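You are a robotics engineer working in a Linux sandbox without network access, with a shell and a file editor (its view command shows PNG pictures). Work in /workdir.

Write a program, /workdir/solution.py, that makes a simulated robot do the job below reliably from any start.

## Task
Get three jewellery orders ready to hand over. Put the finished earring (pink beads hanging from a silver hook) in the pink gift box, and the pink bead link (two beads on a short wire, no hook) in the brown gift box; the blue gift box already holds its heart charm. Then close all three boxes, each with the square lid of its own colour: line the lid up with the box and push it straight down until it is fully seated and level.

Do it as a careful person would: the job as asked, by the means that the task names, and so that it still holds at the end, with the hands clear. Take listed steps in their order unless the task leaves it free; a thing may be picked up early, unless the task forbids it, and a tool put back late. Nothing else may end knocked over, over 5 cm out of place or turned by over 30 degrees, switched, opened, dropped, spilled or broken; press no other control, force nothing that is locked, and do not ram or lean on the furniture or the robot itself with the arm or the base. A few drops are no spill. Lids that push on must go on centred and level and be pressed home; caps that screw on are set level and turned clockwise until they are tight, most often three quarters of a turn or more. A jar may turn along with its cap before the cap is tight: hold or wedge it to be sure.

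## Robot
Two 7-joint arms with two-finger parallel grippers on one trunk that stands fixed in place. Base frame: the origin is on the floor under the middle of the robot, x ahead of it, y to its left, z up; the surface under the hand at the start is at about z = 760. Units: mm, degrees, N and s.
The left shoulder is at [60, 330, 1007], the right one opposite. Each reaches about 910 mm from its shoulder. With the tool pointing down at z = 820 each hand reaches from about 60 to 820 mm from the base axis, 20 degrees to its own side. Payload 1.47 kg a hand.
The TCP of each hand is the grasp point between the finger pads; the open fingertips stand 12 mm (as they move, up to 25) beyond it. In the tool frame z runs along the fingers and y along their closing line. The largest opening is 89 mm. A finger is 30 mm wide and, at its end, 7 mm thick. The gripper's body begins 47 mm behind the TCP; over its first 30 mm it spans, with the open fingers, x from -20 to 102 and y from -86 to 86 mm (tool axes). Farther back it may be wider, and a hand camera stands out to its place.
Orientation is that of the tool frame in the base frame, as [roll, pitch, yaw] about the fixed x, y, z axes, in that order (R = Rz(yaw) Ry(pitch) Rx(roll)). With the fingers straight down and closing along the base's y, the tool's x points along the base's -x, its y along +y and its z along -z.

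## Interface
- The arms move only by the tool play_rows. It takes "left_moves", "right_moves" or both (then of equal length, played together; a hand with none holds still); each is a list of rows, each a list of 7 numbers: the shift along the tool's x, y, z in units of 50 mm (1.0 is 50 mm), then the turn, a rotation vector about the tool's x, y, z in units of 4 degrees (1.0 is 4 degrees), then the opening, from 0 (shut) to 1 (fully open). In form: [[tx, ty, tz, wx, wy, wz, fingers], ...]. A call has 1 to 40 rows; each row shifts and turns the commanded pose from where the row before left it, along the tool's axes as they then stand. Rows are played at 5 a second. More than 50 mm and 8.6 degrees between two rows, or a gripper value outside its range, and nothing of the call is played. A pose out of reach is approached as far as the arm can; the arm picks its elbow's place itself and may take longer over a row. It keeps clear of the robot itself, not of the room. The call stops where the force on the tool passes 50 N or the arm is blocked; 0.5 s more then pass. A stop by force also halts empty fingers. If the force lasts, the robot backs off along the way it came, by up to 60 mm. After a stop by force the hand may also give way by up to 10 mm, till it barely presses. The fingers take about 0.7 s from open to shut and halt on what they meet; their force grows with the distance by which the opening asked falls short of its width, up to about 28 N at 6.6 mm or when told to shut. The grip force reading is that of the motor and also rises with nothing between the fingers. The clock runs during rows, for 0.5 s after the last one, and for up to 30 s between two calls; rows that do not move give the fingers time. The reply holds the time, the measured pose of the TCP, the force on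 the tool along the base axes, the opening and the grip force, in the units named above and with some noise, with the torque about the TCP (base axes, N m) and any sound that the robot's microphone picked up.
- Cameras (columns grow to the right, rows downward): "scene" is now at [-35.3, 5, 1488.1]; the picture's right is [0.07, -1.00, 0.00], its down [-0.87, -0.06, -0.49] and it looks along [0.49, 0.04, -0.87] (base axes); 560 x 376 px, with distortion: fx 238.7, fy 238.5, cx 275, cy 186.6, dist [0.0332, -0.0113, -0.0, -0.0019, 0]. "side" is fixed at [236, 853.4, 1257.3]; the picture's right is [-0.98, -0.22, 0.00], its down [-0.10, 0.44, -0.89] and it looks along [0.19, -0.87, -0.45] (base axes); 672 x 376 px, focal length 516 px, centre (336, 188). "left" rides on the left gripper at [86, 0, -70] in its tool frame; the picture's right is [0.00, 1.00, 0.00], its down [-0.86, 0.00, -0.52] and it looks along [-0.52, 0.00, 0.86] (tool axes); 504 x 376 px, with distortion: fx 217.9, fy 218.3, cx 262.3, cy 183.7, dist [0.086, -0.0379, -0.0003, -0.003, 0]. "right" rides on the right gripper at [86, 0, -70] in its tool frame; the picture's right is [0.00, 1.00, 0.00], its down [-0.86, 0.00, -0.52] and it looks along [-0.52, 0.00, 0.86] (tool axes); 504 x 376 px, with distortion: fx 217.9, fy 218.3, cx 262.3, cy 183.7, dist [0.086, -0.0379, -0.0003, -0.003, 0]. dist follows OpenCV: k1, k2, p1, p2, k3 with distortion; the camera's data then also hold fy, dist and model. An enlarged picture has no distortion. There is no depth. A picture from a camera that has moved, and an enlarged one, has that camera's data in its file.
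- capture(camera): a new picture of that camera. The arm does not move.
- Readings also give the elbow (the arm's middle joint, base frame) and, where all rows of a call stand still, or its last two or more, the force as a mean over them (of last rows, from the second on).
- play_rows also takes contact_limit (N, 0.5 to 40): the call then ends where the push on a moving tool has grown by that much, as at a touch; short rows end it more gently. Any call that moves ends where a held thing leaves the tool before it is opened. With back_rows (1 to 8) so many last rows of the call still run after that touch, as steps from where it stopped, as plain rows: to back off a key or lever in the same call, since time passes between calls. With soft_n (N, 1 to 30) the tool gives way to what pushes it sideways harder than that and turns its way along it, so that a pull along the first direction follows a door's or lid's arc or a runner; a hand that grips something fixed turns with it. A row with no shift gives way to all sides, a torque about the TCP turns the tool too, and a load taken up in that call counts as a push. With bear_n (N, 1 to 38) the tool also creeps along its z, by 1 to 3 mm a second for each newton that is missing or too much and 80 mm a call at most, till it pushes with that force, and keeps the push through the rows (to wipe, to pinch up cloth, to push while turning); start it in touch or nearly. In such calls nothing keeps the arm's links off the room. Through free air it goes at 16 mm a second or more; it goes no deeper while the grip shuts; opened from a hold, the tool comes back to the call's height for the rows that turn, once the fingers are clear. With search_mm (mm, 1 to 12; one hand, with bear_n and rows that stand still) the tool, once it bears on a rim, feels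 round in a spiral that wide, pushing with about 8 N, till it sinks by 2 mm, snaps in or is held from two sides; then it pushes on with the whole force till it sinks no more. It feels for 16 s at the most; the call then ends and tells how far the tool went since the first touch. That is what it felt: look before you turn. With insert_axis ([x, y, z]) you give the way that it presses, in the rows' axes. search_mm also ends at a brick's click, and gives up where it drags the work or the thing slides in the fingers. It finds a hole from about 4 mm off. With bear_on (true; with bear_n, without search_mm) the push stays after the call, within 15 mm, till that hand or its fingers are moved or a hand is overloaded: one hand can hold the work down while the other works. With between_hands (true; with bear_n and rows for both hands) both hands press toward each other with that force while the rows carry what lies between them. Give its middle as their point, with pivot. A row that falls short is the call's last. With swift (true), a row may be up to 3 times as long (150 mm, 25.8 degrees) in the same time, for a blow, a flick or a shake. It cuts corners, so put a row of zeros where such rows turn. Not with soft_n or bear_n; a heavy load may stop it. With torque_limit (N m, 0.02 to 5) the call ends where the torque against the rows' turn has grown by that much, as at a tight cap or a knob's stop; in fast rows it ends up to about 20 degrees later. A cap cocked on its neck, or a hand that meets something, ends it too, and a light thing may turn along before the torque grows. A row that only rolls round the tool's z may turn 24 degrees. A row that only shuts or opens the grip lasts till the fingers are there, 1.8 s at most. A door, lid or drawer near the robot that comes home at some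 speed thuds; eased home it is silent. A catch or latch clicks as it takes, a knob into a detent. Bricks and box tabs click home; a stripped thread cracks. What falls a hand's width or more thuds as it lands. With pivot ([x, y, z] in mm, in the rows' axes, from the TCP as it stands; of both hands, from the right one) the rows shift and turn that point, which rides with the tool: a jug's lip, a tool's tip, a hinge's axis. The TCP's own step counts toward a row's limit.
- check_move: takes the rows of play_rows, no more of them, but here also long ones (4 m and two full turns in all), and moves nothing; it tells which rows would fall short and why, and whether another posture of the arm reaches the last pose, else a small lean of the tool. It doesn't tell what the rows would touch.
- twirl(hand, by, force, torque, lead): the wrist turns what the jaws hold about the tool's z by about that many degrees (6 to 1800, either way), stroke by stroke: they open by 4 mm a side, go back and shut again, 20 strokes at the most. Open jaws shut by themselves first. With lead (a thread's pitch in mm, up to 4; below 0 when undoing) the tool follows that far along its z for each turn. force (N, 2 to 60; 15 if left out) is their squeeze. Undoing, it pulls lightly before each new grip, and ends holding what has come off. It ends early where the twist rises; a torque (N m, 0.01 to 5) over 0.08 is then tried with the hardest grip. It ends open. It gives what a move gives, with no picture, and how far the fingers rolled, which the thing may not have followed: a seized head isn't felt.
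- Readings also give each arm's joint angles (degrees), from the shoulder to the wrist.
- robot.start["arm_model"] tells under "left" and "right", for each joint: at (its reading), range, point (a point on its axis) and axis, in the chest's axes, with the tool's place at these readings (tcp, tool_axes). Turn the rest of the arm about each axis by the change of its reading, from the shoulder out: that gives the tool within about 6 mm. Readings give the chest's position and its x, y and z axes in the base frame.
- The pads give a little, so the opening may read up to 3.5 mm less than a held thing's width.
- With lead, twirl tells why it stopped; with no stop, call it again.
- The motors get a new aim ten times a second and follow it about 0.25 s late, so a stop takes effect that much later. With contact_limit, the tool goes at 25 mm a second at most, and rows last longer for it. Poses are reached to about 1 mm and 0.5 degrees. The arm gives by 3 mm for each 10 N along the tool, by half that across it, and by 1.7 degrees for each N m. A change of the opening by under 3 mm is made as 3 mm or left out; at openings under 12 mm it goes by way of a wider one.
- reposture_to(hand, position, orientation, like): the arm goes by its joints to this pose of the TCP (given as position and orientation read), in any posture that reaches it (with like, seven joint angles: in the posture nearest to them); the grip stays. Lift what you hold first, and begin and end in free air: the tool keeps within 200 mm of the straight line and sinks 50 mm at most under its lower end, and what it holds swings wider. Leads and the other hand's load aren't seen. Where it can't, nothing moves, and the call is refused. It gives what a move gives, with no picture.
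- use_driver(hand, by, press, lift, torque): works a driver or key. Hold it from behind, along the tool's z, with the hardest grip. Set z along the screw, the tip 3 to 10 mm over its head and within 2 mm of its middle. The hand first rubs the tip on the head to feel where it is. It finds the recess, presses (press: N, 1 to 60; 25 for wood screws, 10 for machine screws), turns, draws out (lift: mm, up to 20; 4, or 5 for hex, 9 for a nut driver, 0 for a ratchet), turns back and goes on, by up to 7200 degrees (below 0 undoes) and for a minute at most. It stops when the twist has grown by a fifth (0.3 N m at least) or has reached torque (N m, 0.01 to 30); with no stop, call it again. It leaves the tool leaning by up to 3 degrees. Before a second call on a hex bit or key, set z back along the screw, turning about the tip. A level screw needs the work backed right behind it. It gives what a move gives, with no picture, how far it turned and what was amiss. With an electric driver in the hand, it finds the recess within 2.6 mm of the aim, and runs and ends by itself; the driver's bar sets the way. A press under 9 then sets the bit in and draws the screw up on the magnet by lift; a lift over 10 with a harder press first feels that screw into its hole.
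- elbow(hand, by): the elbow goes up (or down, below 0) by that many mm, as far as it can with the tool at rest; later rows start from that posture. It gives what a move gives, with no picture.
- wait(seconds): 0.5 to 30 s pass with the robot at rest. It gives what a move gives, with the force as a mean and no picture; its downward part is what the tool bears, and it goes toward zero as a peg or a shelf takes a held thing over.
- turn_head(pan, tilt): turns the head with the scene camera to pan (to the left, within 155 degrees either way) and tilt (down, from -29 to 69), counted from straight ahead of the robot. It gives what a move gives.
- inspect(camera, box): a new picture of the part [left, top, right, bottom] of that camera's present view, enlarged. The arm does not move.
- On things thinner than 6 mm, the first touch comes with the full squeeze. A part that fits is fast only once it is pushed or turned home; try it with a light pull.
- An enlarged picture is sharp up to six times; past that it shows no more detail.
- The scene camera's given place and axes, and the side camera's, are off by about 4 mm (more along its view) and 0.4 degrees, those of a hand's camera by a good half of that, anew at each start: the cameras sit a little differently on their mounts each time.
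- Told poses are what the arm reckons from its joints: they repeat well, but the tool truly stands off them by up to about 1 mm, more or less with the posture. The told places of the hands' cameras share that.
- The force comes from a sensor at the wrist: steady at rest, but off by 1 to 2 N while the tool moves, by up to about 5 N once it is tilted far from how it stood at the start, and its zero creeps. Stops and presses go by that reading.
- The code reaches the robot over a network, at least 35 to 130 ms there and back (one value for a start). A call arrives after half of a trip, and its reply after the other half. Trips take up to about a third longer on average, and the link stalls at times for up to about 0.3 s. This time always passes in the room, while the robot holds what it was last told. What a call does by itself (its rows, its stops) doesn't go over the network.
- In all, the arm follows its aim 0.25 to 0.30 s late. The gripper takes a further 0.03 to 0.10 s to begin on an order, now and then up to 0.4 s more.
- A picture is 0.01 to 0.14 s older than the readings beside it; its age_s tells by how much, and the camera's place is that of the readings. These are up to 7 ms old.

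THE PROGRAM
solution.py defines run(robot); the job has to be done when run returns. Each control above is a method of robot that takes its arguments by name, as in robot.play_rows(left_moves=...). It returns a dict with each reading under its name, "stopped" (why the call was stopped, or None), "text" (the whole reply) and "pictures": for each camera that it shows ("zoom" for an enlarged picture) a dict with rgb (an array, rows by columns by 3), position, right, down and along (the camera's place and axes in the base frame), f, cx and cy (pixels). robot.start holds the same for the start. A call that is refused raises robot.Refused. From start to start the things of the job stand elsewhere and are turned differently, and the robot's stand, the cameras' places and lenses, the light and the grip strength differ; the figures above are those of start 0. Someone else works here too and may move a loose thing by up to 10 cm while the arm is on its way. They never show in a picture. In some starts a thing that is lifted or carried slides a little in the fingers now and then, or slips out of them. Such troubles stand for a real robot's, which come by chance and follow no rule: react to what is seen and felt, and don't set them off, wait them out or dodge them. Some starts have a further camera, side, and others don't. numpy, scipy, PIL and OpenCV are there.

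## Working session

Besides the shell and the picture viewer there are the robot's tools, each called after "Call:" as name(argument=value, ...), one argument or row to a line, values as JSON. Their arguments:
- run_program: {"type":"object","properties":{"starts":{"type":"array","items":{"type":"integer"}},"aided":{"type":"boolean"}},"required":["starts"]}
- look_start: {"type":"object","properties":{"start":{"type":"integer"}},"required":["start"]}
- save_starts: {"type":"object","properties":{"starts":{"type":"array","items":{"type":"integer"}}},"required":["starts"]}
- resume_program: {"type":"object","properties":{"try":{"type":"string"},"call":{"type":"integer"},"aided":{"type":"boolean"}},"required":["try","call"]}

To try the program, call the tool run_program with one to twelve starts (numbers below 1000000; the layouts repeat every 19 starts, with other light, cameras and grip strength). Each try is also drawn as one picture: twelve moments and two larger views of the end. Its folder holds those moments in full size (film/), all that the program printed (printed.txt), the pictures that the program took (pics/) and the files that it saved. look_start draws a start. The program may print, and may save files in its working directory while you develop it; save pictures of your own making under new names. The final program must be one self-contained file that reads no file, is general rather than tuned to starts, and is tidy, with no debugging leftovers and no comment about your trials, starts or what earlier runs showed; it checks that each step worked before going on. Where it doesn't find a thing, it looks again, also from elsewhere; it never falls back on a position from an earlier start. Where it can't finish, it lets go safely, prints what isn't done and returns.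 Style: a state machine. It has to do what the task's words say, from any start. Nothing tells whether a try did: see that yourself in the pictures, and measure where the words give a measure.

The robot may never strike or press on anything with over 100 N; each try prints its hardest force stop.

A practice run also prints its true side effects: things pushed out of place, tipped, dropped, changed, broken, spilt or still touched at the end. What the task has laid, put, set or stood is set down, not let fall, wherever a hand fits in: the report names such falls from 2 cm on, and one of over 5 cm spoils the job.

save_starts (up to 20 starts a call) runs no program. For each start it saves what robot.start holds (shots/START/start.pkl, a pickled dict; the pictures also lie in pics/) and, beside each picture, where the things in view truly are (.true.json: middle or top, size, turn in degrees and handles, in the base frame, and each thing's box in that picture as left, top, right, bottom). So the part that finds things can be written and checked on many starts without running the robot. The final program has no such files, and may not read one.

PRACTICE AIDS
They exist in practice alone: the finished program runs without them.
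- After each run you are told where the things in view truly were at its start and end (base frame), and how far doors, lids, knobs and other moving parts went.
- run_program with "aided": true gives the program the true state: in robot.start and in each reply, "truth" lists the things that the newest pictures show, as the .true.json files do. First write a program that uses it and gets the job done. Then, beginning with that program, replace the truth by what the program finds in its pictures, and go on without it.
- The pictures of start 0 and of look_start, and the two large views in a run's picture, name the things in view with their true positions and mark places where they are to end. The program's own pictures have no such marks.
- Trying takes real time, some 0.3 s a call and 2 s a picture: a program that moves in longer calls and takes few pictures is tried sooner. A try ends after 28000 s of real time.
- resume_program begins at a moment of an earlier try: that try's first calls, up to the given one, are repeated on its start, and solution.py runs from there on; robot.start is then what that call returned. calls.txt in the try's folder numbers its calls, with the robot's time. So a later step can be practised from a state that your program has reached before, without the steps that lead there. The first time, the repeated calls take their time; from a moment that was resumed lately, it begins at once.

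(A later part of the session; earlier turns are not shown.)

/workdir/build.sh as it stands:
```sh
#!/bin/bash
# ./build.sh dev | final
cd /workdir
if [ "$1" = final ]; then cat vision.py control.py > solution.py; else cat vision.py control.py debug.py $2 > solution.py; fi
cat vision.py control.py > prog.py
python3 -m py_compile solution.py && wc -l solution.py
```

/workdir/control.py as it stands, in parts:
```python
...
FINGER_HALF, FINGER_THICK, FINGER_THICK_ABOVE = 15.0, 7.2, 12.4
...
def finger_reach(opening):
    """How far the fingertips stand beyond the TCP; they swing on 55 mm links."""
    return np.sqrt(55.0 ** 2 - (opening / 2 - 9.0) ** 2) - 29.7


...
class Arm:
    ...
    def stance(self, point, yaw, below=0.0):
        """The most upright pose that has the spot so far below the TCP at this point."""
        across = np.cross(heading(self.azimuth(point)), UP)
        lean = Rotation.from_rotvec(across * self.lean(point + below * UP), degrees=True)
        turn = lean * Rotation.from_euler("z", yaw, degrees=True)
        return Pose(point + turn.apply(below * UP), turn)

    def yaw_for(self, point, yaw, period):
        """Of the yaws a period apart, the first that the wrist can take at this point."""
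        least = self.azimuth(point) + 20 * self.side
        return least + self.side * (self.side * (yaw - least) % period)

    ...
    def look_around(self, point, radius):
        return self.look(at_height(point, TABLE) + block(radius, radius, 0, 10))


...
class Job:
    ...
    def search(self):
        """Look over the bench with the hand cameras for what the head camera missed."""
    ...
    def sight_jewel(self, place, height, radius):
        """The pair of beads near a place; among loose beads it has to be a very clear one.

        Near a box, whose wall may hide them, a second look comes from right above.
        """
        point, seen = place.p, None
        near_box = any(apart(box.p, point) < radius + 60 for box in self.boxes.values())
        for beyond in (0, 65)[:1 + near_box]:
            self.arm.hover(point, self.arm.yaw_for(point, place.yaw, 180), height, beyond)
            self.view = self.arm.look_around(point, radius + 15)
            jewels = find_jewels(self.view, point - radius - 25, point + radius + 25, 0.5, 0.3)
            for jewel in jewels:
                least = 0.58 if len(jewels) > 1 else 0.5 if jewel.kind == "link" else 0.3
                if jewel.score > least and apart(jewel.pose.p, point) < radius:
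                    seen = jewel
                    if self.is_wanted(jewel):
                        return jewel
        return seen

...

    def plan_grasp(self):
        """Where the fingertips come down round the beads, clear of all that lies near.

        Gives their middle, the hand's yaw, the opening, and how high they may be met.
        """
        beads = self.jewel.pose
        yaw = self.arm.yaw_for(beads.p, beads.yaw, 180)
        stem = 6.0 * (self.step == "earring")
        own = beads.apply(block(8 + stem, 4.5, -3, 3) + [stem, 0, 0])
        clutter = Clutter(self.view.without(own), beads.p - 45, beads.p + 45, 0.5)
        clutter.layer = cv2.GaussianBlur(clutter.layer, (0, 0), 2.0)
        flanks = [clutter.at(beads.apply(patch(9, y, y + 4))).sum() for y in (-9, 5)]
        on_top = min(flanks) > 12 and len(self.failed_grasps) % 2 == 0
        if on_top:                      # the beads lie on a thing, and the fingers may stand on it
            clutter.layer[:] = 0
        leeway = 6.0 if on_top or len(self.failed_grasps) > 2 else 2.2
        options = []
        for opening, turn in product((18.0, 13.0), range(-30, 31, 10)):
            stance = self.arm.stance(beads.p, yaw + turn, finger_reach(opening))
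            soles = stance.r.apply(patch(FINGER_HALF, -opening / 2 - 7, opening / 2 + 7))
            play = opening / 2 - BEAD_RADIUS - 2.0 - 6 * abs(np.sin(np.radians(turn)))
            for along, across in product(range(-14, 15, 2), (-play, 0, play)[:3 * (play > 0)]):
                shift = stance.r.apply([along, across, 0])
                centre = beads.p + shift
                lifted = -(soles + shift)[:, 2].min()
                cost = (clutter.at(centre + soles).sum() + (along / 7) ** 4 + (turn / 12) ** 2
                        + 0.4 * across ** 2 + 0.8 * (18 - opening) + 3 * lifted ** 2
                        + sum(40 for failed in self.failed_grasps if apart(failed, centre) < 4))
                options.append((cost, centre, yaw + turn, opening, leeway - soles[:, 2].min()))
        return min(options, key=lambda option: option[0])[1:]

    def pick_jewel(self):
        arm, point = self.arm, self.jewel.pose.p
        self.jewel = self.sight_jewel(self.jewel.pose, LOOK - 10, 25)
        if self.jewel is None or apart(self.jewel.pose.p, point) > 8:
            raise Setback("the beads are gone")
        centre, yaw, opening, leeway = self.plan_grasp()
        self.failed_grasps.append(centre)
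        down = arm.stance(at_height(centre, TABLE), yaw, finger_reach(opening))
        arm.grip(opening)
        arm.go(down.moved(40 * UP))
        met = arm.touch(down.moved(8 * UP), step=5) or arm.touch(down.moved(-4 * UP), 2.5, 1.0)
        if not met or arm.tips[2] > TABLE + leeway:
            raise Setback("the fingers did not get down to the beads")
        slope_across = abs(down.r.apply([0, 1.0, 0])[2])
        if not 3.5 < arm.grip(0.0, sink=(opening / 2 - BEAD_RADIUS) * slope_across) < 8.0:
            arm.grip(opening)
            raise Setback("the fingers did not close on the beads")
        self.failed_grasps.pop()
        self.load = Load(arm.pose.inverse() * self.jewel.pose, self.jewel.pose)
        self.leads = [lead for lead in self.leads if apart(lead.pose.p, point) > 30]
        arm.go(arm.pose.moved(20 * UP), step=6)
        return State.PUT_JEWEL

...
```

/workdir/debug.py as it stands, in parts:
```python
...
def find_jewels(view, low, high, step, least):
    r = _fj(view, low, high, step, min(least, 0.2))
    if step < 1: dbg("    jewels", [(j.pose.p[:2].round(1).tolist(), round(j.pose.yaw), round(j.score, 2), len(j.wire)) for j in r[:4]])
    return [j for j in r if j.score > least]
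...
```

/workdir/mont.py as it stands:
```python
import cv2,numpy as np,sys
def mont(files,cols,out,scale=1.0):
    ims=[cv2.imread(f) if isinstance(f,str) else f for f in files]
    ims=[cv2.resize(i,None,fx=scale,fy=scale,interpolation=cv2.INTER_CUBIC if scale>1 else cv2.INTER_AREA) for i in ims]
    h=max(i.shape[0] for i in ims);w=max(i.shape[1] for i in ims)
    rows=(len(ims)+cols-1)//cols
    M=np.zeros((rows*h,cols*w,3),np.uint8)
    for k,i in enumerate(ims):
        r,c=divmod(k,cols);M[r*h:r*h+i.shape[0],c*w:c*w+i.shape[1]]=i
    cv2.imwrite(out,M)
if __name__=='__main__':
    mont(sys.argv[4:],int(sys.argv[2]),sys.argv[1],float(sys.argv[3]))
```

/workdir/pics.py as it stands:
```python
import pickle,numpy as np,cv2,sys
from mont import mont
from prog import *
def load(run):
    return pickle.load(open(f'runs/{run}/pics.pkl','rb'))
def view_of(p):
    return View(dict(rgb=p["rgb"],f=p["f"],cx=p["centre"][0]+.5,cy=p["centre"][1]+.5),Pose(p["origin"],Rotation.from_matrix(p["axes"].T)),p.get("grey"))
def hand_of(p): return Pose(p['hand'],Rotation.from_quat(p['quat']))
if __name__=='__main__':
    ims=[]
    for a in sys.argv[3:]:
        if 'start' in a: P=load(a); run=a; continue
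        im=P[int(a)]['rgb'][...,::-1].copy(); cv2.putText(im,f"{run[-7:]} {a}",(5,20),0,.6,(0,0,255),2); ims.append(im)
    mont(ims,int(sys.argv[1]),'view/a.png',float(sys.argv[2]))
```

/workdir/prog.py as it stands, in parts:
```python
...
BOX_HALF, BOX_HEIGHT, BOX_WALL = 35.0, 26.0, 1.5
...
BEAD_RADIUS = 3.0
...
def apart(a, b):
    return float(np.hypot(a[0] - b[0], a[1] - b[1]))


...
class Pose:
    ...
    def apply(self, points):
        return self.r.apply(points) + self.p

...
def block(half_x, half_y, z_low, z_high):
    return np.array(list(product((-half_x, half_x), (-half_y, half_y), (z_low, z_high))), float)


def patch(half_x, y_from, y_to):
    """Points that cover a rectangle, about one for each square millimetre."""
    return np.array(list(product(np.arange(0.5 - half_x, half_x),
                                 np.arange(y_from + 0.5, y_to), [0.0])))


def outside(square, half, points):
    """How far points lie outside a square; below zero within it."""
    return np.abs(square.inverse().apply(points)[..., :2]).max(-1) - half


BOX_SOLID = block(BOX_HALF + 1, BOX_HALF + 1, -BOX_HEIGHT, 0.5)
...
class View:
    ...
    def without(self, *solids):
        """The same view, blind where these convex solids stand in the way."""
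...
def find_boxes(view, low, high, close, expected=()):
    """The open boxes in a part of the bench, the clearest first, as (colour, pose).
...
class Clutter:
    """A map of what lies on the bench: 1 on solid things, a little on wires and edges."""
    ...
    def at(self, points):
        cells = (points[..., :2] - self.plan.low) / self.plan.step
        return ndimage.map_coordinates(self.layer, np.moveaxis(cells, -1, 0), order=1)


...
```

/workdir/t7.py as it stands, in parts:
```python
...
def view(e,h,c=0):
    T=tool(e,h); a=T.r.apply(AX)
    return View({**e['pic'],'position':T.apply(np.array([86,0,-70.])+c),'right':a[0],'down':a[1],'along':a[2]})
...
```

```bash
cd /workdir && python3 - <<'E'
import re,glob,collections
C=collections.Counter()
for f in glob.glob('runs/0[12]*_start*/log.txt'):
    L=open(f).read().split('\n')
    for i,l in enumerate(L):
        if l.startswith('== put_jewel'):
            ops=[re.search(r'op=(\S+)/',x).group(1) for x in L[i-4:i] if 'op=' in x]
            if ops: C[ops[0]]+=1
print(sorted(C.items()))
E
python3 - <<'E'
c=open('/workdir/control.py').read()
def rep(a,b):
    global c
    assert c.count(a)==1,(c.count(a),a)
    c=c.replace(a,b)
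rep('''            self.view = self.arm.look_around(point, radius + 15)
            jewels = find_jewels(self.view, point - radius - 25, point + radius + 25, 0.5, 0.3)
            for jewel in jewels:
                least = 0.58 if len(jewels) > 1 else 0.5 if jewel.kind == "link" else 0.3
''','''            self.view = self.arm.look_around(point, 75 if near_box else radius + 15)
            jewels = find_jewels(self.view, point - radius - 25, point + radius + 25, 0.5, 0.2)
            for jewel in jewels:
                crowded = len(jewels) > 1 or len(jewel.wire) > 2500
                least = 0.56 if crowded else 0.5 if jewel.kind == "link" else 0.3
''')
a=c.index("        own = beads.apply(block(8 + stem"); b=c.index("        clutter.layer = cv2.GaussianBlur")
c=c[:a]+'''        own = beads.apply(block(8 + stem, 4.5, -3, 3) + [stem, 0, 0])
        boxes = [box for _, box in find_boxes(self.view, beads.p - 100, beads.p + 100, True)]
        clutter = Clutter(self.view.without(own, *(box.apply(BOX_SOLID) for box in boxes)),
                          beads.p - 45, beads.p + 45, 0.5)
'''+c[b:]
rep('''        leeway = 6.0 if on_top or len(self.failed_grasps) > 2 else 2.2
''','''        leeway = 6.0 if on_top or boxes or len(self.failed_grasps) > 2 else 2.2
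''')
rep('''            play = opening / 2 - BEAD_RADIUS - 2.0''','''            shanks = stance.r.apply(patch(FINGER_HALF, -opening / 2 - 13, opening / 2 + 13)[::3])
            play = opening / 2 - BEAD_RADIUS - 2.0''')
rep('''                cost = (clutter.at(centre + soles).sum() + (along / 7) ** 4 + (turn / 12) ** 2
                        + 0.4 * across ** 2 + 0.8 * (18 - opening) + 3 * lifted ** 2
''','''                walls = sum(np.count_nonzero(np.abs(outside(box, BOX_HALF, centre + shanks)) < 3)
                            for box in boxes)
                cost = (clutter.at(centre + soles).sum() + (along / 7) ** 4 + (turn / 12) ** 2
                        + 0.4 * across ** 2 + 0.8 * (18 - opening) + 3 * lifted ** 2 + 10 * walls
''')
open('/workdir/control.py','w').write(c)
E
```

```text
[('12.8', 1), ('17.5', 21), ('17.6', 50), ('17.7', 26), ('17.9', 3), ('18.0', 8), ('18.1', 7), ('18.2', 11), ('18.3', 8), ('18.4', 11), ('18.5', 13), ('18.7', 1)]
```

```bash
cd /workdir && python3 - <<'E'
import re,glob,collections
C=collections.Counter()
for f in glob.glob('runs/0[12]*_start*/log.txt'):
    L=open(f).read().split('\n')
    for i,l in enumerate(L):
        if l.startswith('== put_jewel'):
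            ops=[re.search(r'op=(\S+)/',x).group(1) for x in L[i-4:i] if 'op=' in x]
            if len(ops)>1: C[ops[-2]]+=1
print(sorted(C.items()))
E
python3 - <<'E'
c=open('/workdir/control.py').read()
a=c.index("    def plan_grasp(self):"); b=c.index("    def pick_jewel(self):")
c=c[:a]+'''    def surroundings(self):
        """The clutter and the boxes round the sighted beads, and the height they may lie at."""
        beads = self.jewel.pose
        stem = 6.0 * (self.step == "earring")
        own = beads.apply(block(8 + stem, 4.5, -3, 3) + [stem, 0, 0])
        boxes = [box for _, box in find_boxes(self.view, beads.p - 100, beads.p + 100, True)]
        view = self.view.without(own, *(box.apply(BOX_SOLID) for box in boxes))
        clutter = Clutter(view, beads.p - 45, beads.p + 45, 0.5)
        clutter.layer = cv2.GaussianBlur(clutter.layer, (0, 0), 2.0)
        flanks = [clutter.at(beads.apply(patch(9, y, y + 4))).sum() for y in (-9, 5)]
        on_top = min(flanks) > 12 and len(self.failed_grasps) % 2 == 0
        if on_top:                      # the beads lie on a thing, and the fingers may stand on it
            clutter.layer[:] = 0
        if on_top or len(self.failed_grasps) > 2:
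            return clutter, boxes, 6.0
        inside = any(outside(box, BOX_HALF, beads.p) < 0 for box in boxes)
        return clutter, boxes, 2.2 + BOX_WALL * inside

    def plan_grasp(self):
        """Where the fingertips come down round the beads, clear of all that lies near.

        Gives their middle, the hand's yaw, the opening, and how high they may be met.
        """
        beads = self.jewel.pose
        yaw = self.arm.yaw_for(beads.p, beads.yaw, 180)
        clutter, boxes, leeway = self.surroundings()
        options = []
        for opening, turn in product((18.0, 13.0), range(-30, 31, 10)):
            stance = self.arm.stance(beads.p, yaw + turn, finger_reach(opening))
            soles, shanks = (stance.r.apply(patch(FINGER_HALF, -half, half))
                             for half in (opening / 2 + 7, opening / 2 + 13))
            play = opening / 2 - BEAD_RADIUS - 2.0 - 6 * abs(np.sin(np.radians(turn)))
            for along, across in product(range(-14, 15, 2), (-play, 0, play)[:3 * (play > 0)]):
                shift = stance.r.apply([along, across, 0])
                centre = beads.p + shift
                lifted = -(soles + shift)[:, 2].min()
                walls = sum(np.count_nonzero(np.abs(outside(box, BOX_HALF, centre + shanks)) < 3)
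                            for box in boxes)
                cost = (clutter.at(centre + soles).sum() + (along / 7) ** 4 + (turn / 12) ** 2
                        + 0.4 * across ** 2 + 0.8 * (18 - opening) + 3 * lifted ** 2 + 3 * walls
                        + sum(40 for failed in self.failed_grasps if apart(failed, centre) < 4))
                options.append((cost, centre, yaw + turn, opening, leeway - soles[:, 2].min()))
        return min(options, key=lambda option: option[0])[1:]

'''+c[b:]
open('/workdir/control.py','w').write(c)
E
```

```text
[('5.2', 2), ('5.5', 10), ('5.6', 30), ('5.7', 7), ('5.8', 11), ('5.9', 21), ('6.0', 28), ('6.1', 26), ('6.3', 7), ('6.4', 9), ('6.5', 5), ('7.2', 2), ('7.6', 2)]
```

```bash
cd /workdir && python3 - <<'E'
import re,glob,collections
for f in sorted(glob.glob('runs/0[12]*_start*/log.txt')):
    L=open(f).read().split('\n')
    for i,l in enumerate(L):
        if l.startswith('== put_jewel'):
            ops=[re.search(r'op=(\S+)/',x).group(1) for x in L[i-4:i] if 'op=' in x]
            if len(ops)>1 and float(ops[-2])>6.45: print(f,l,ops,[x for x in L[i-12:i] if 'grasp' in x and 'turn' in x])
E
```

```text
runs/017_start11/log.txt == put_jewel ['earring'] ['18.1', '6.5', '6.5'] ['    grasp [-6.  0.  0.] turn 0 opening 18.0']
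runs/017_start7/log.txt == put_jewel ['earring'] ['17.5', '7.6', '7.6'] ['    grasp [12.5 -6.6  0. ] turn -20 opening 18.0']
runs/023_start20/log.txt == put_jewel ['earring'] ['18.4', '6.5', '6.5'] ['    grasp [-6.  0.  0.] turn 0 opening 18.0']
runs/023_start23/log.txt == put_jewel ['earring'] ['18.5', '6.5', '6.5'] ['    grasp [-6.  0.  0.] turn 0 opening 18.0']
runs/025_start11/log.txt == put_jewel ['earring'] ['18.1', '6.5', '6.5'] ['    grasp [-6.  0.  0.] turn 0 opening 18.0']
runs/026_start11/log.txt == put_jewel ['earring'] ['18.1', '6.5', '6.5'] ['    grasp [-6.  0.  0.] turn 0 opening 18.0']
runs/026_start12/log.txt == put_jewel ['link'] ['17.6', '7.2', '7.2'] ['    grasp [0.5 2.9 0. ] turn -10 opening 18.0']
runs/026_start12/log.txt == put_jewel ['link'] ['17.6', '7.6', '7.6'] ['    grasp [4. 0. 0.] turn 0 opening 18.0']
runs/026_start14/log.txt == put_jewel ['earring'] ['17.6', '7.2', '7.2'] ['    grasp [8. 0. 0.] turn 0 opening 18.0']
```

```bash
cd /workdir && sed -i 's/ \* slope_across) < 8.0:/ * slope_across) < 6.9:/' control.py && grep -n "< 6.9" control.py && ./build.sh dev e.py
```

```text
591:        if not 3.5 < arm.grip(0.0, sink=(opening / 2 - BEAD_RADIUS) * slope_across) < 6.9:
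1483 solution.py
```

Call:
run_program(
  starts=[0,18,2,5,8],
)

```text
start 0: the program ran to its end; ended at 146 s after 98 calls; force stops 0; side effects: none; picture: runs/027_start0/film.png
truly, at the start (base frame, mm): gift box middle [344.0, -22.0, 773.0], turned -69.0 degrees; gift box middle [488.0, -68.0, 773.0], turned 152.0 degrees; gift box lid middle [429.0, -323.0, 766.0], turned 111.0 degrees; gift box lid middle [345.0, -160.0, 766.0], turned 160.0 degrees; gift box lid middle [360.0, 162.0, 766.0], turned 70.0 degrees; gift box middle [480.0, 160.0, 773.0], turned -90.0 degrees; heart charm middle [489.0, 160.0, 762.0], turned -90.0 degrees; bead drop middle [529.0, -296.0, 763.0], turned to -60.6 degrees (shut -125.0, open 125.0); sorting dish middle [650.0, -150.0, 772.0], turned -90.0 degrees; round-nose pliers handle middle [582.0, -5.0, 766.0], turned to -0.0 degrees (shut 0.0, open 15.0); round-nose pliers middle [607.0, -2.0, 766.0], turned -90.0 degrees; steel bangle middle [700.0, -235.0, 762.0], turned -90.0 degrees; brass bangle middle [670.0, -320.0, 762.0], turned -90.0 degrees; sponge middle [630.0, -430.0, 776.0]; sorting dish middle [630.0, 430.0, 772.0], turned -90.0 degrees
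truly, at the end (base frame, mm): bead link middle [343.0, -23.0, 764.0], turned 107.0 degrees; gift box middle [344.0, -22.0, 773.0], turned -69.0 degrees; gift box middle [489.0, -68.0, 773.0], turned 152.0 degrees; gift box lid middle [429.0, -323.0, 766.0], turned 111.0 degrees; gift box lid middle [345.0, -160.0, 766.0], turned 160.0 degrees; gift box lid middle [360.0, 162.0, 766.0], turned 70.0 degrees; gift box middle [480.0, 160.0, 773.0], turned -90.0 degrees; kitchen scale tare button middle [574.0, 665.0, 779.0], slid to -0.0 (shut 0.0, open 2.0); sponge middle [630.0, -430.0, 776.0]; sorting dish middle [630.0, 430.0, 772.0], turned -90.0 degrees; water jug middle [680.0, -575.0, 832.0], turned -70.0 degrees
truly, parts that move: bead drop turns from -125 (shut) to 125 (open) degrees: -60.6 at the start, -105.7 to -11.6 on the way, -34.4 at the end; round-nose pliers handle turns from 0 (shut) to 15 (open) degrees: -0 at the start, -0 to -0 on the way, -0 at the end; kitchen scale tare button slides from 0 (shut) to 2 (open) mm: -0 at the start, -0 to -0 on the way, -0 at the end; cleaner time key slides from 0 (shut) to 2 (open) mm: -0 at the start, -0 to -0 on the way, -0 at the end; flat-nose pliers handle turns from 0 (shut) to 24 (open) degrees: -0 at the start, -0 to -0 on the way, -0 at the end
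Both pieces are packed and all three boxes are closed.

start 18: the program ran to its end; ended at 192 s after 136 calls; force stops 0; side effects: none; picture: runs/027_start18/film.png
truly, at the start (base frame, mm): gift box middle [380.0, 30.0, 773.0], turned 17.0 degrees; gift box middle [514.0, -72.0, 773.0], turned 26.0 degrees; gift box lid middle [340.0, -74.0, 766.0], turned 7.0 degrees; gift box lid middle [522.0, -343.0, 766.0], turned 162.0 degrees; gift box lid middle [492.0, 309.0, 766.0], turned 16.0 degrees; gift box middle [480.0, 60.0, 773.0], turned -90.0 degrees; heart charm middle [489.0, 60.0, 762.0], turned -90.0 degrees; bead drop middle [408.0, -332.0, 763.0], turned to -60.6 degrees (shut -125.0, open 125.0); round-nose pliers handle middle [582.0, -105.0, 766.0], turned to -0.0 degrees (shut 0.0, open 15.0); sorting dish middle [650.0, -250.0, 772.0], turned -90.0 degrees; round-nose pliers middle [607.0, -102.0, 766.0], turned -90.0 degrees; steel bangle middle [700.0, -335.0, 762.0], turned -90.0 degrees
truly, at the end (base frame, mm): bead link middle [502.0, 20.0, 763.0], turned 99.0 degrees; gift box middle [380.0, 30.0, 773.0], turned 17.0 degrees; bead earring middle [522.0, -64.0, 763.0], turned -123.0 degrees; gift box middle [514.0, -72.0, 773.0], turned 26.0 degrees; gift box lid middle [340.0, -74.0, 766.0], turned 7.0 degrees; gift box lid middle [522.0, -343.0, 766.0], turned 162.0 degrees; gift box lid middle [492.0, 309.0, 766.0], turned 16.0 degrees; gift box middle [481.0, 60.0, 773.0], turned -90.0 degrees; kitchen scale tare button middle [574.0, 565.0, 779.0], slid to -0.0 (shut 0.0, open 2.0); sponge middle [630.0, -530.0, 776.0]
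truly, parts that move: bead drop turns from -125 (shut) to 125 (open) degrees: -60.6 at the start, -60.6 to -13.5 on the way, -43.7 at the end; round-nose pliers handle turns from 0 (shut) to 15 (open) degrees: -0 at the start, -0 to -0 on the way, -0 at the end; kitchen scale tare button slides from 0 (shut) to 2 (open) mm: -0 at the start, -0 to -0 on the way, -0 at the end; flat-nose pliers handle turns from 0 (shut) to 24 (open) degrees: -0 at the start, -0 to -0 on the way, -0 at the end
Not done: the link is not in its box.

start 2: the program ran to its end; ended at 283 s after 213 calls; force stops 0; side effects: none; picture: runs/027_start2/film.png
truly, at the start (base frame, mm): gift box middle [484.0, -137.0, 773.0], turned -130.0 degrees; gift box middle [387.0, 25.0, 773.0], turned -110.0 degrees; gift box lid middle [369.0, -221.0, 766.0], turned 11.0 degrees; gift box lid middle [473.0, -403.0, 766.0], turned -29.0 degrees; gift box lid middle [400.0, 371.0, 766.0], turned 8.0 degrees; gift box middle [480.0, 60.0, 773.0], turned -90.0 degrees; heart charm middle [489.0, 60.0, 762.0], turned -90.0 degrees; bead drop middle [527.0, -228.0, 763.0], turned to -60.6 degrees (shut -125.0, open 125.0); sorting dish middle [650.0, -250.0, 772.0], turned -90.0 degrees; round-nose pliers handle middle [582.0, -105.0, 766.0], turned to -0.0 degrees (shut 0.0, open 15.0); round-nose pliers middle [607.0, -102.0, 766.0], turned -90.0 degrees; sorting dish middle [630.0, 330.0, 772.0], turned -90.0 degrees; steel bangle middle [700.0, -335.0, 762.0], turned -90.0 degrees; brass bangle middle [670.0, -420.0, 762.0], turned -90.0 degrees; sponge middle [630.0, -530.0, 776.0]
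truly, at the end (base frame, mm): bead link middle [476.0, -140.0, 764.0], turned -37.0 degrees; gift box middle [479.0, -138.0, 773.0], turned -131.0 degrees; bead earring middle [459.0, -135.0, 763.0], turned -94.0 degrees; gift box middle [387.0, 25.0, 773.0], turned -110.0 degrees; gift box lid middle [369.0, -221.0, 766.0], turned 11.0 degrees; gift box lid middle [473.0, -403.0, 766.0], turned -29.0 degrees; gift box lid middle [400.0, 371.0, 766.0], turned 8.0 degrees; gift box middle [480.0, 60.0, 773.0], turned -90.0 degrees; kitchen scale tare button middle [574.0, 565.0, 779.0], slid to -0.0 (shut 0.0, open 2.0); sponge middle [630.0, -530.0, 776.0]
truly, parts that move: bead drop turns from -125 (shut) to 125 (open) degrees: -60.6 at the start, -60.6 to -14.3 on the way, -24.2 at the end; round-nose pliers handle turns from 0 (shut) to 15 (open) degrees: -0 at the start, -0 to -0 on the way, -0 at the end; kitchen scale tare button slides from 0 (shut) to 2 (open) mm: -0 at the start, -0 to -0 on the way, -0 at the end; flat-nose pliers handle turns from 0 (shut) to 24 (open) degrees: -0 at the start, -0 to -0 on the way, -0 at the end; hook eye turns from 0 (shut) to 70 (open) degrees: -0 at the start, -0 to -0 on the way, -0 at the end; hook eye turns from 0 (shut) to 70 (open) degrees: -0 at the start, -0 to -0 on the way, -0 at the end; hook eye turns from 0 (shut) to 70 (open) degrees: -0 at the start, -0 to -0 on the way, -0 at the end; hook eye turns from 0 (shut) to 70 (open) degrees: -0 at the start, -0 to -0 on the way, -0 at the end
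Not done: the earring is not in its box.

start 5: the program ran to its end; ended at 143 s after 82 calls; force stops 0; side effects: none; picture: runs/027_start5/film.png
truly, at the start (base frame, mm): bead link middle [527.0, 206.0, 763.0], turned 67.0 degrees; gift box middle [342.0, 95.0, 773.0], turned -124.0 degrees; gift box middle [458.0, -1.0, 773.0], turned 100.0 degrees; gift box lid middle [485.0, -352.0, 766.0], turned 143.0 degrees; gift box lid middle [337.0, -167.0, 766.0], turned 28.0 degrees; gift box lid middle [377.0, 266.0, 766.0], turned -5.0 degrees; gift box middle [480.0, 110.0, 773.0], turned -90.0 degrees; heart charm middle [489.0, 110.0, 762.0], turned -90.0 degrees; round-nose pliers handle middle [582.0, -55.0, 766.0], turned to -0.0 degrees (shut 0.0, open 15.0); round-nose pliers middle [607.0, -52.0, 766.0], turned -90.0 degrees; sorting dish middle [650.0, -200.0, 772.0], turned -90.0 degrees; sorting dish middle [630.0, 380.0, 772.0], turned -90.0 degrees; steel bangle middle [700.0, -285.0, 762.0], turned -90.0 degrees; brass bangle middle [670.0, -370.0, 762.0], turned -90.0 degrees; flat-nose pliers handle middle [784.0, 25.0, 764.0], turned to -0.0 degrees (shut 0.0, open 24.0); flat-nose pliers middle [789.0, -14.0, 765.0], turned -90.0 degrees
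truly, at the end (base frame, mm): bead link middle [363.0, 73.0, 764.0], turned -16.0 degrees; gift box middle [363.0, 73.0, 773.0], turned -125.0 degrees; gift box middle [458.0, -1.0, 773.0], turned 100.0 degrees; gift box lid middle [485.0, -352.0, 766.0], turned 143.0 degrees; gift box lid middle [337.0, -167.0, 766.0], turned 28.0 degrees; gift box lid middle [377.0, 266.0, 766.0], turned -5.0 degrees; gift box middle [480.0, 110.0, 773.0], turned -90.0 degrees; sponge middle [630.0, -480.0, 776.0]
truly, parts that move: round-nose pliers handle turns from 0 (shut) to 15 (open) degrees: -0 at the start, -0 to -0 on the way, -0 at the end; flat-nose pliers handle turns from 0 (shut) to 24 (open) degrees: -0 at the start, -0 to -0 on the way, -0 at the end; kitchen scale tare button slides from 0 (shut) to 2 (open) mm: -0 at the start, -0 to -0 on the way, -0 at the end; cleaner lid turns from 0 (shut) to 100 (open) degrees: -0 at the start, -0 to -0 on the way, -0 at the end; bead drop turns from -125 (shut) to 125 (open) degrees: -60.6 at the start, -68.3 to 14.3 on the way, 14.3 at the end
Both pieces are packed and all three boxes are closed.

start 8: the program ran to its end; ended at 335 s after 219 calls; force stops 0; side effects: none; picture: runs/027_start8/film.png
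truly, at the start (base frame, mm): bead link middle [709.0, 261.0, 763.0], turned -119.0 degrees; gift box middle [514.0, -100.0, 773.0], turned -87.0 degrees; gift box middle [611.0, -122.0, 773.0], turned -20.0 degrees; gift box lid middle [575.0, -401.0, 766.0], turned 58.0 degrees; gift box lid middle [542.0, -269.0, 766.0], turned -177.0 degrees; gift box lid middle [505.0, 181.0, 766.0], turned 118.0 degrees; gift box middle [580.0, 60.0, 773.0], turned -90.0 degrees; heart charm middle [589.0, 60.0, 762.0], turned -90.0 degrees; sorting dish middle [750.0, -250.0, 772.0], turned -90.0 degrees; round-nose pliers handle middle [682.0, -105.0, 766.0], turned to -0.0 degrees (shut 0.0, open 15.0); brass bangle middle [770.0, -420.0, 762.0], turned -90.0 degrees; round-nose pliers middle [707.0, -102.0, 766.0], turned -90.0 degrees; steel bangle middle [800.0, -335.0, 762.0], turned -90.0 degrees; sponge middle [730.0, -530.0, 776.0]
truly, at the end (base frame, mm): bead link middle [449.0, -163.0, 764.0], turned 104.0 degrees; gift box middle [451.0, -163.0, 773.0], turned -77.0 degrees; gift box middle [611.0, -122.0, 773.0], turned -20.0 degrees; gift box lid middle [575.0, -400.0, 766.0], turned 58.0 degrees; gift box lid middle [542.0, -269.0, 766.0], turned -177.0 degrees; gift box lid middle [505.0, 181.0, 766.0], turned 118.0 degrees; gift box middle [580.0, 60.0, 773.0], turned -90.0 degrees
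truly, parts that move: round-nose pliers handle turns from 0 (shut) to 15 (open) degrees: -0 at the start, -0 to -0 on the way, -0 at the end; bead drop turns from -125 (shut) to 125 (open) degrees: -60.6 at the start, -107.9 to -14.4 on the way, -103.8 at the end; cleaner time key slides from 0 (shut) to 2 (open) mm: -0 at the start, -0 to -0 on the way, -0 at the end; top drawer unit drawer slides from 0 (shut) to 455 (open) mm: 0 at the start, 0 to 0 on the way, 0 at the end; cleaner lid turns from 0 (shut) to 100 (open) degrees: -0 at the start, -0 to -0 on the way, -0 at the end; kitchen scale tare button slides from 0 (shut) to 2 (open) mm: -0 at the start, -0 to -0 on the way, -0 at the end; flat-nose pliers handle turns from 0 (shut) to 24 (open) degrees: -0 at the start, -0 to -0 on the way, -0 at the end; pin end turns from 0 (shut) to 85 (open) degrees: -0 at the start, -0 to -0 on the way, -0 at the end
Not done: the earring is not in its box.
```

```bash
cd /workdir; for s in 18 2 8; do echo "--- $s"; grep -n "INJECT\|setback\|CRASH\|grasp\|== find_d\|== search\|== check\|== put\|jewel (" runs/027_start$s/log.txt | cut -c1-120 | awk -v k=$([ $s = 18 ] && echo "INJECT link" || echo INJECT | tr ' ' '.') '/INJECT/{n++} n>=(k=="INJECT"?1:2)' 2>/dev/null | head -14; done; grep -n "INJECT\|setback\|grasp" runs/027_start18/log.txt | tail -12 | cut -c1-100
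```

```text
--- 18
--- 2
31:!! INJECT earring mid (491.20 -137.30 843.10 | 0.20 0.20 -110.40)
32:!! setback *
39:== find_dropped ['earring']
44:   jewel (449.81 -139.25 763.00 | 0.00 0.00 -11.66) 0.57 535
52:    grasp [14.   1.5  0. ] turn 0 opening 13.0
56:!! setback the fingers did not get down to the beads
57:   jewel (449.81 -139.25 763.00 | 0.00 0.00 -12.86) 0.76 914
73:   jewel (749.50 59.50 763.00 | 0.00 0.00 63.63) 0.77 0
85:== search ['earring']
100:   jewel (449.00 -140.50 763.00 | 0.00 0.00 -13.55) 0.77 732
108:    grasp [14.   1.5  0. ] turn 0 opening 13.0
112:!! setback the fingers did not get down to the beads
113:   jewel (448.50 -140.50 763.00 | 0.00 0.00 -12.74) 0.73 875
123:== search ['earring']
--- 8
31:!! INJECT earring mid (628.00 -445.60 842.50 | 0.10 0.10 -128.30)
32:!! setback *
39:== find_dropped ['earring']
44:   jewel (613.56 -422.59 763.00 | 0.00 0.00 -129.73) 0.53 298
49:    grasp [-11.6   7.9   0. ] turn -30 opening 18.0
53:!! setback the fingers did not get down to the beads
54:   jewel (614.06 -423.09 763.00 | 0.00 0.00 -136.04) 0.53 356
70:   jewel (708.50 262.00 763.00 | 0.00 0.00 -30.39) 0.78 0
87:== search ['earring']
106:   jewel (613.50 -422.00 763.00 | 0.00 0.00 -135.19) 0.54 426
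111:    grasp [-13.7   2.9   0. ] turn -10 opening 13.0
115:!! setback the fingers did not get down to the beads
116:   jewel (613.50 -422.50 763.00 | 0.00 0.00 -135.30) 0.54 361
126:== search ['earring']
72:!! INJECT link mid (465.70 19.70 819.10 | -0.40 -0.40 12.40)
73:!! setback *
90:    grasp [-11.6   7.9   0. ] turn -30 opening 18.0
94:!! setback the fingers did not get down to the beads
116:    grasp [12.5 -6.6  0. ] turn -20 opening 18.0
120:!! setback the fingers did not get down to the beads
140:    grasp [13.8 -2.4  0. ] turn -10 opening 13.0
144:!! setback the fingers did not get down to the beads
164:    grasp [-12.5   6.6   0. ] turn -20 opening 18.0
168:!! setback the fingers did not get down to the beads
188:    grasp [ 8.7 -5.3  0. ] turn -20 opening 18.0
192:!! setback the fingers did not get down to the beads
```

```bash
cd /workdir && g(){ sed -n "1,$2p" runs/027_start$1/log.txt | grep "  pic " | tail -1 | awk '{print $2}'; }; python3 pics.py 3 0.85 027_start18 $(g 18 90) 027_start2 $(g 2 52) 027_start8 $(g 8 49)
```

```text
(no output)
```

View /workdir/view/a.png

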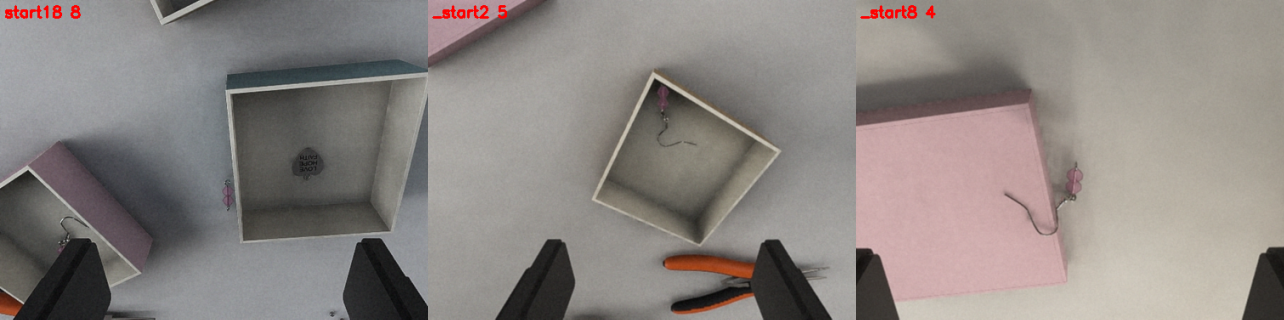

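```bash
cd /workdir && ./build.sh dev
```

```text
1442 solution.py
```

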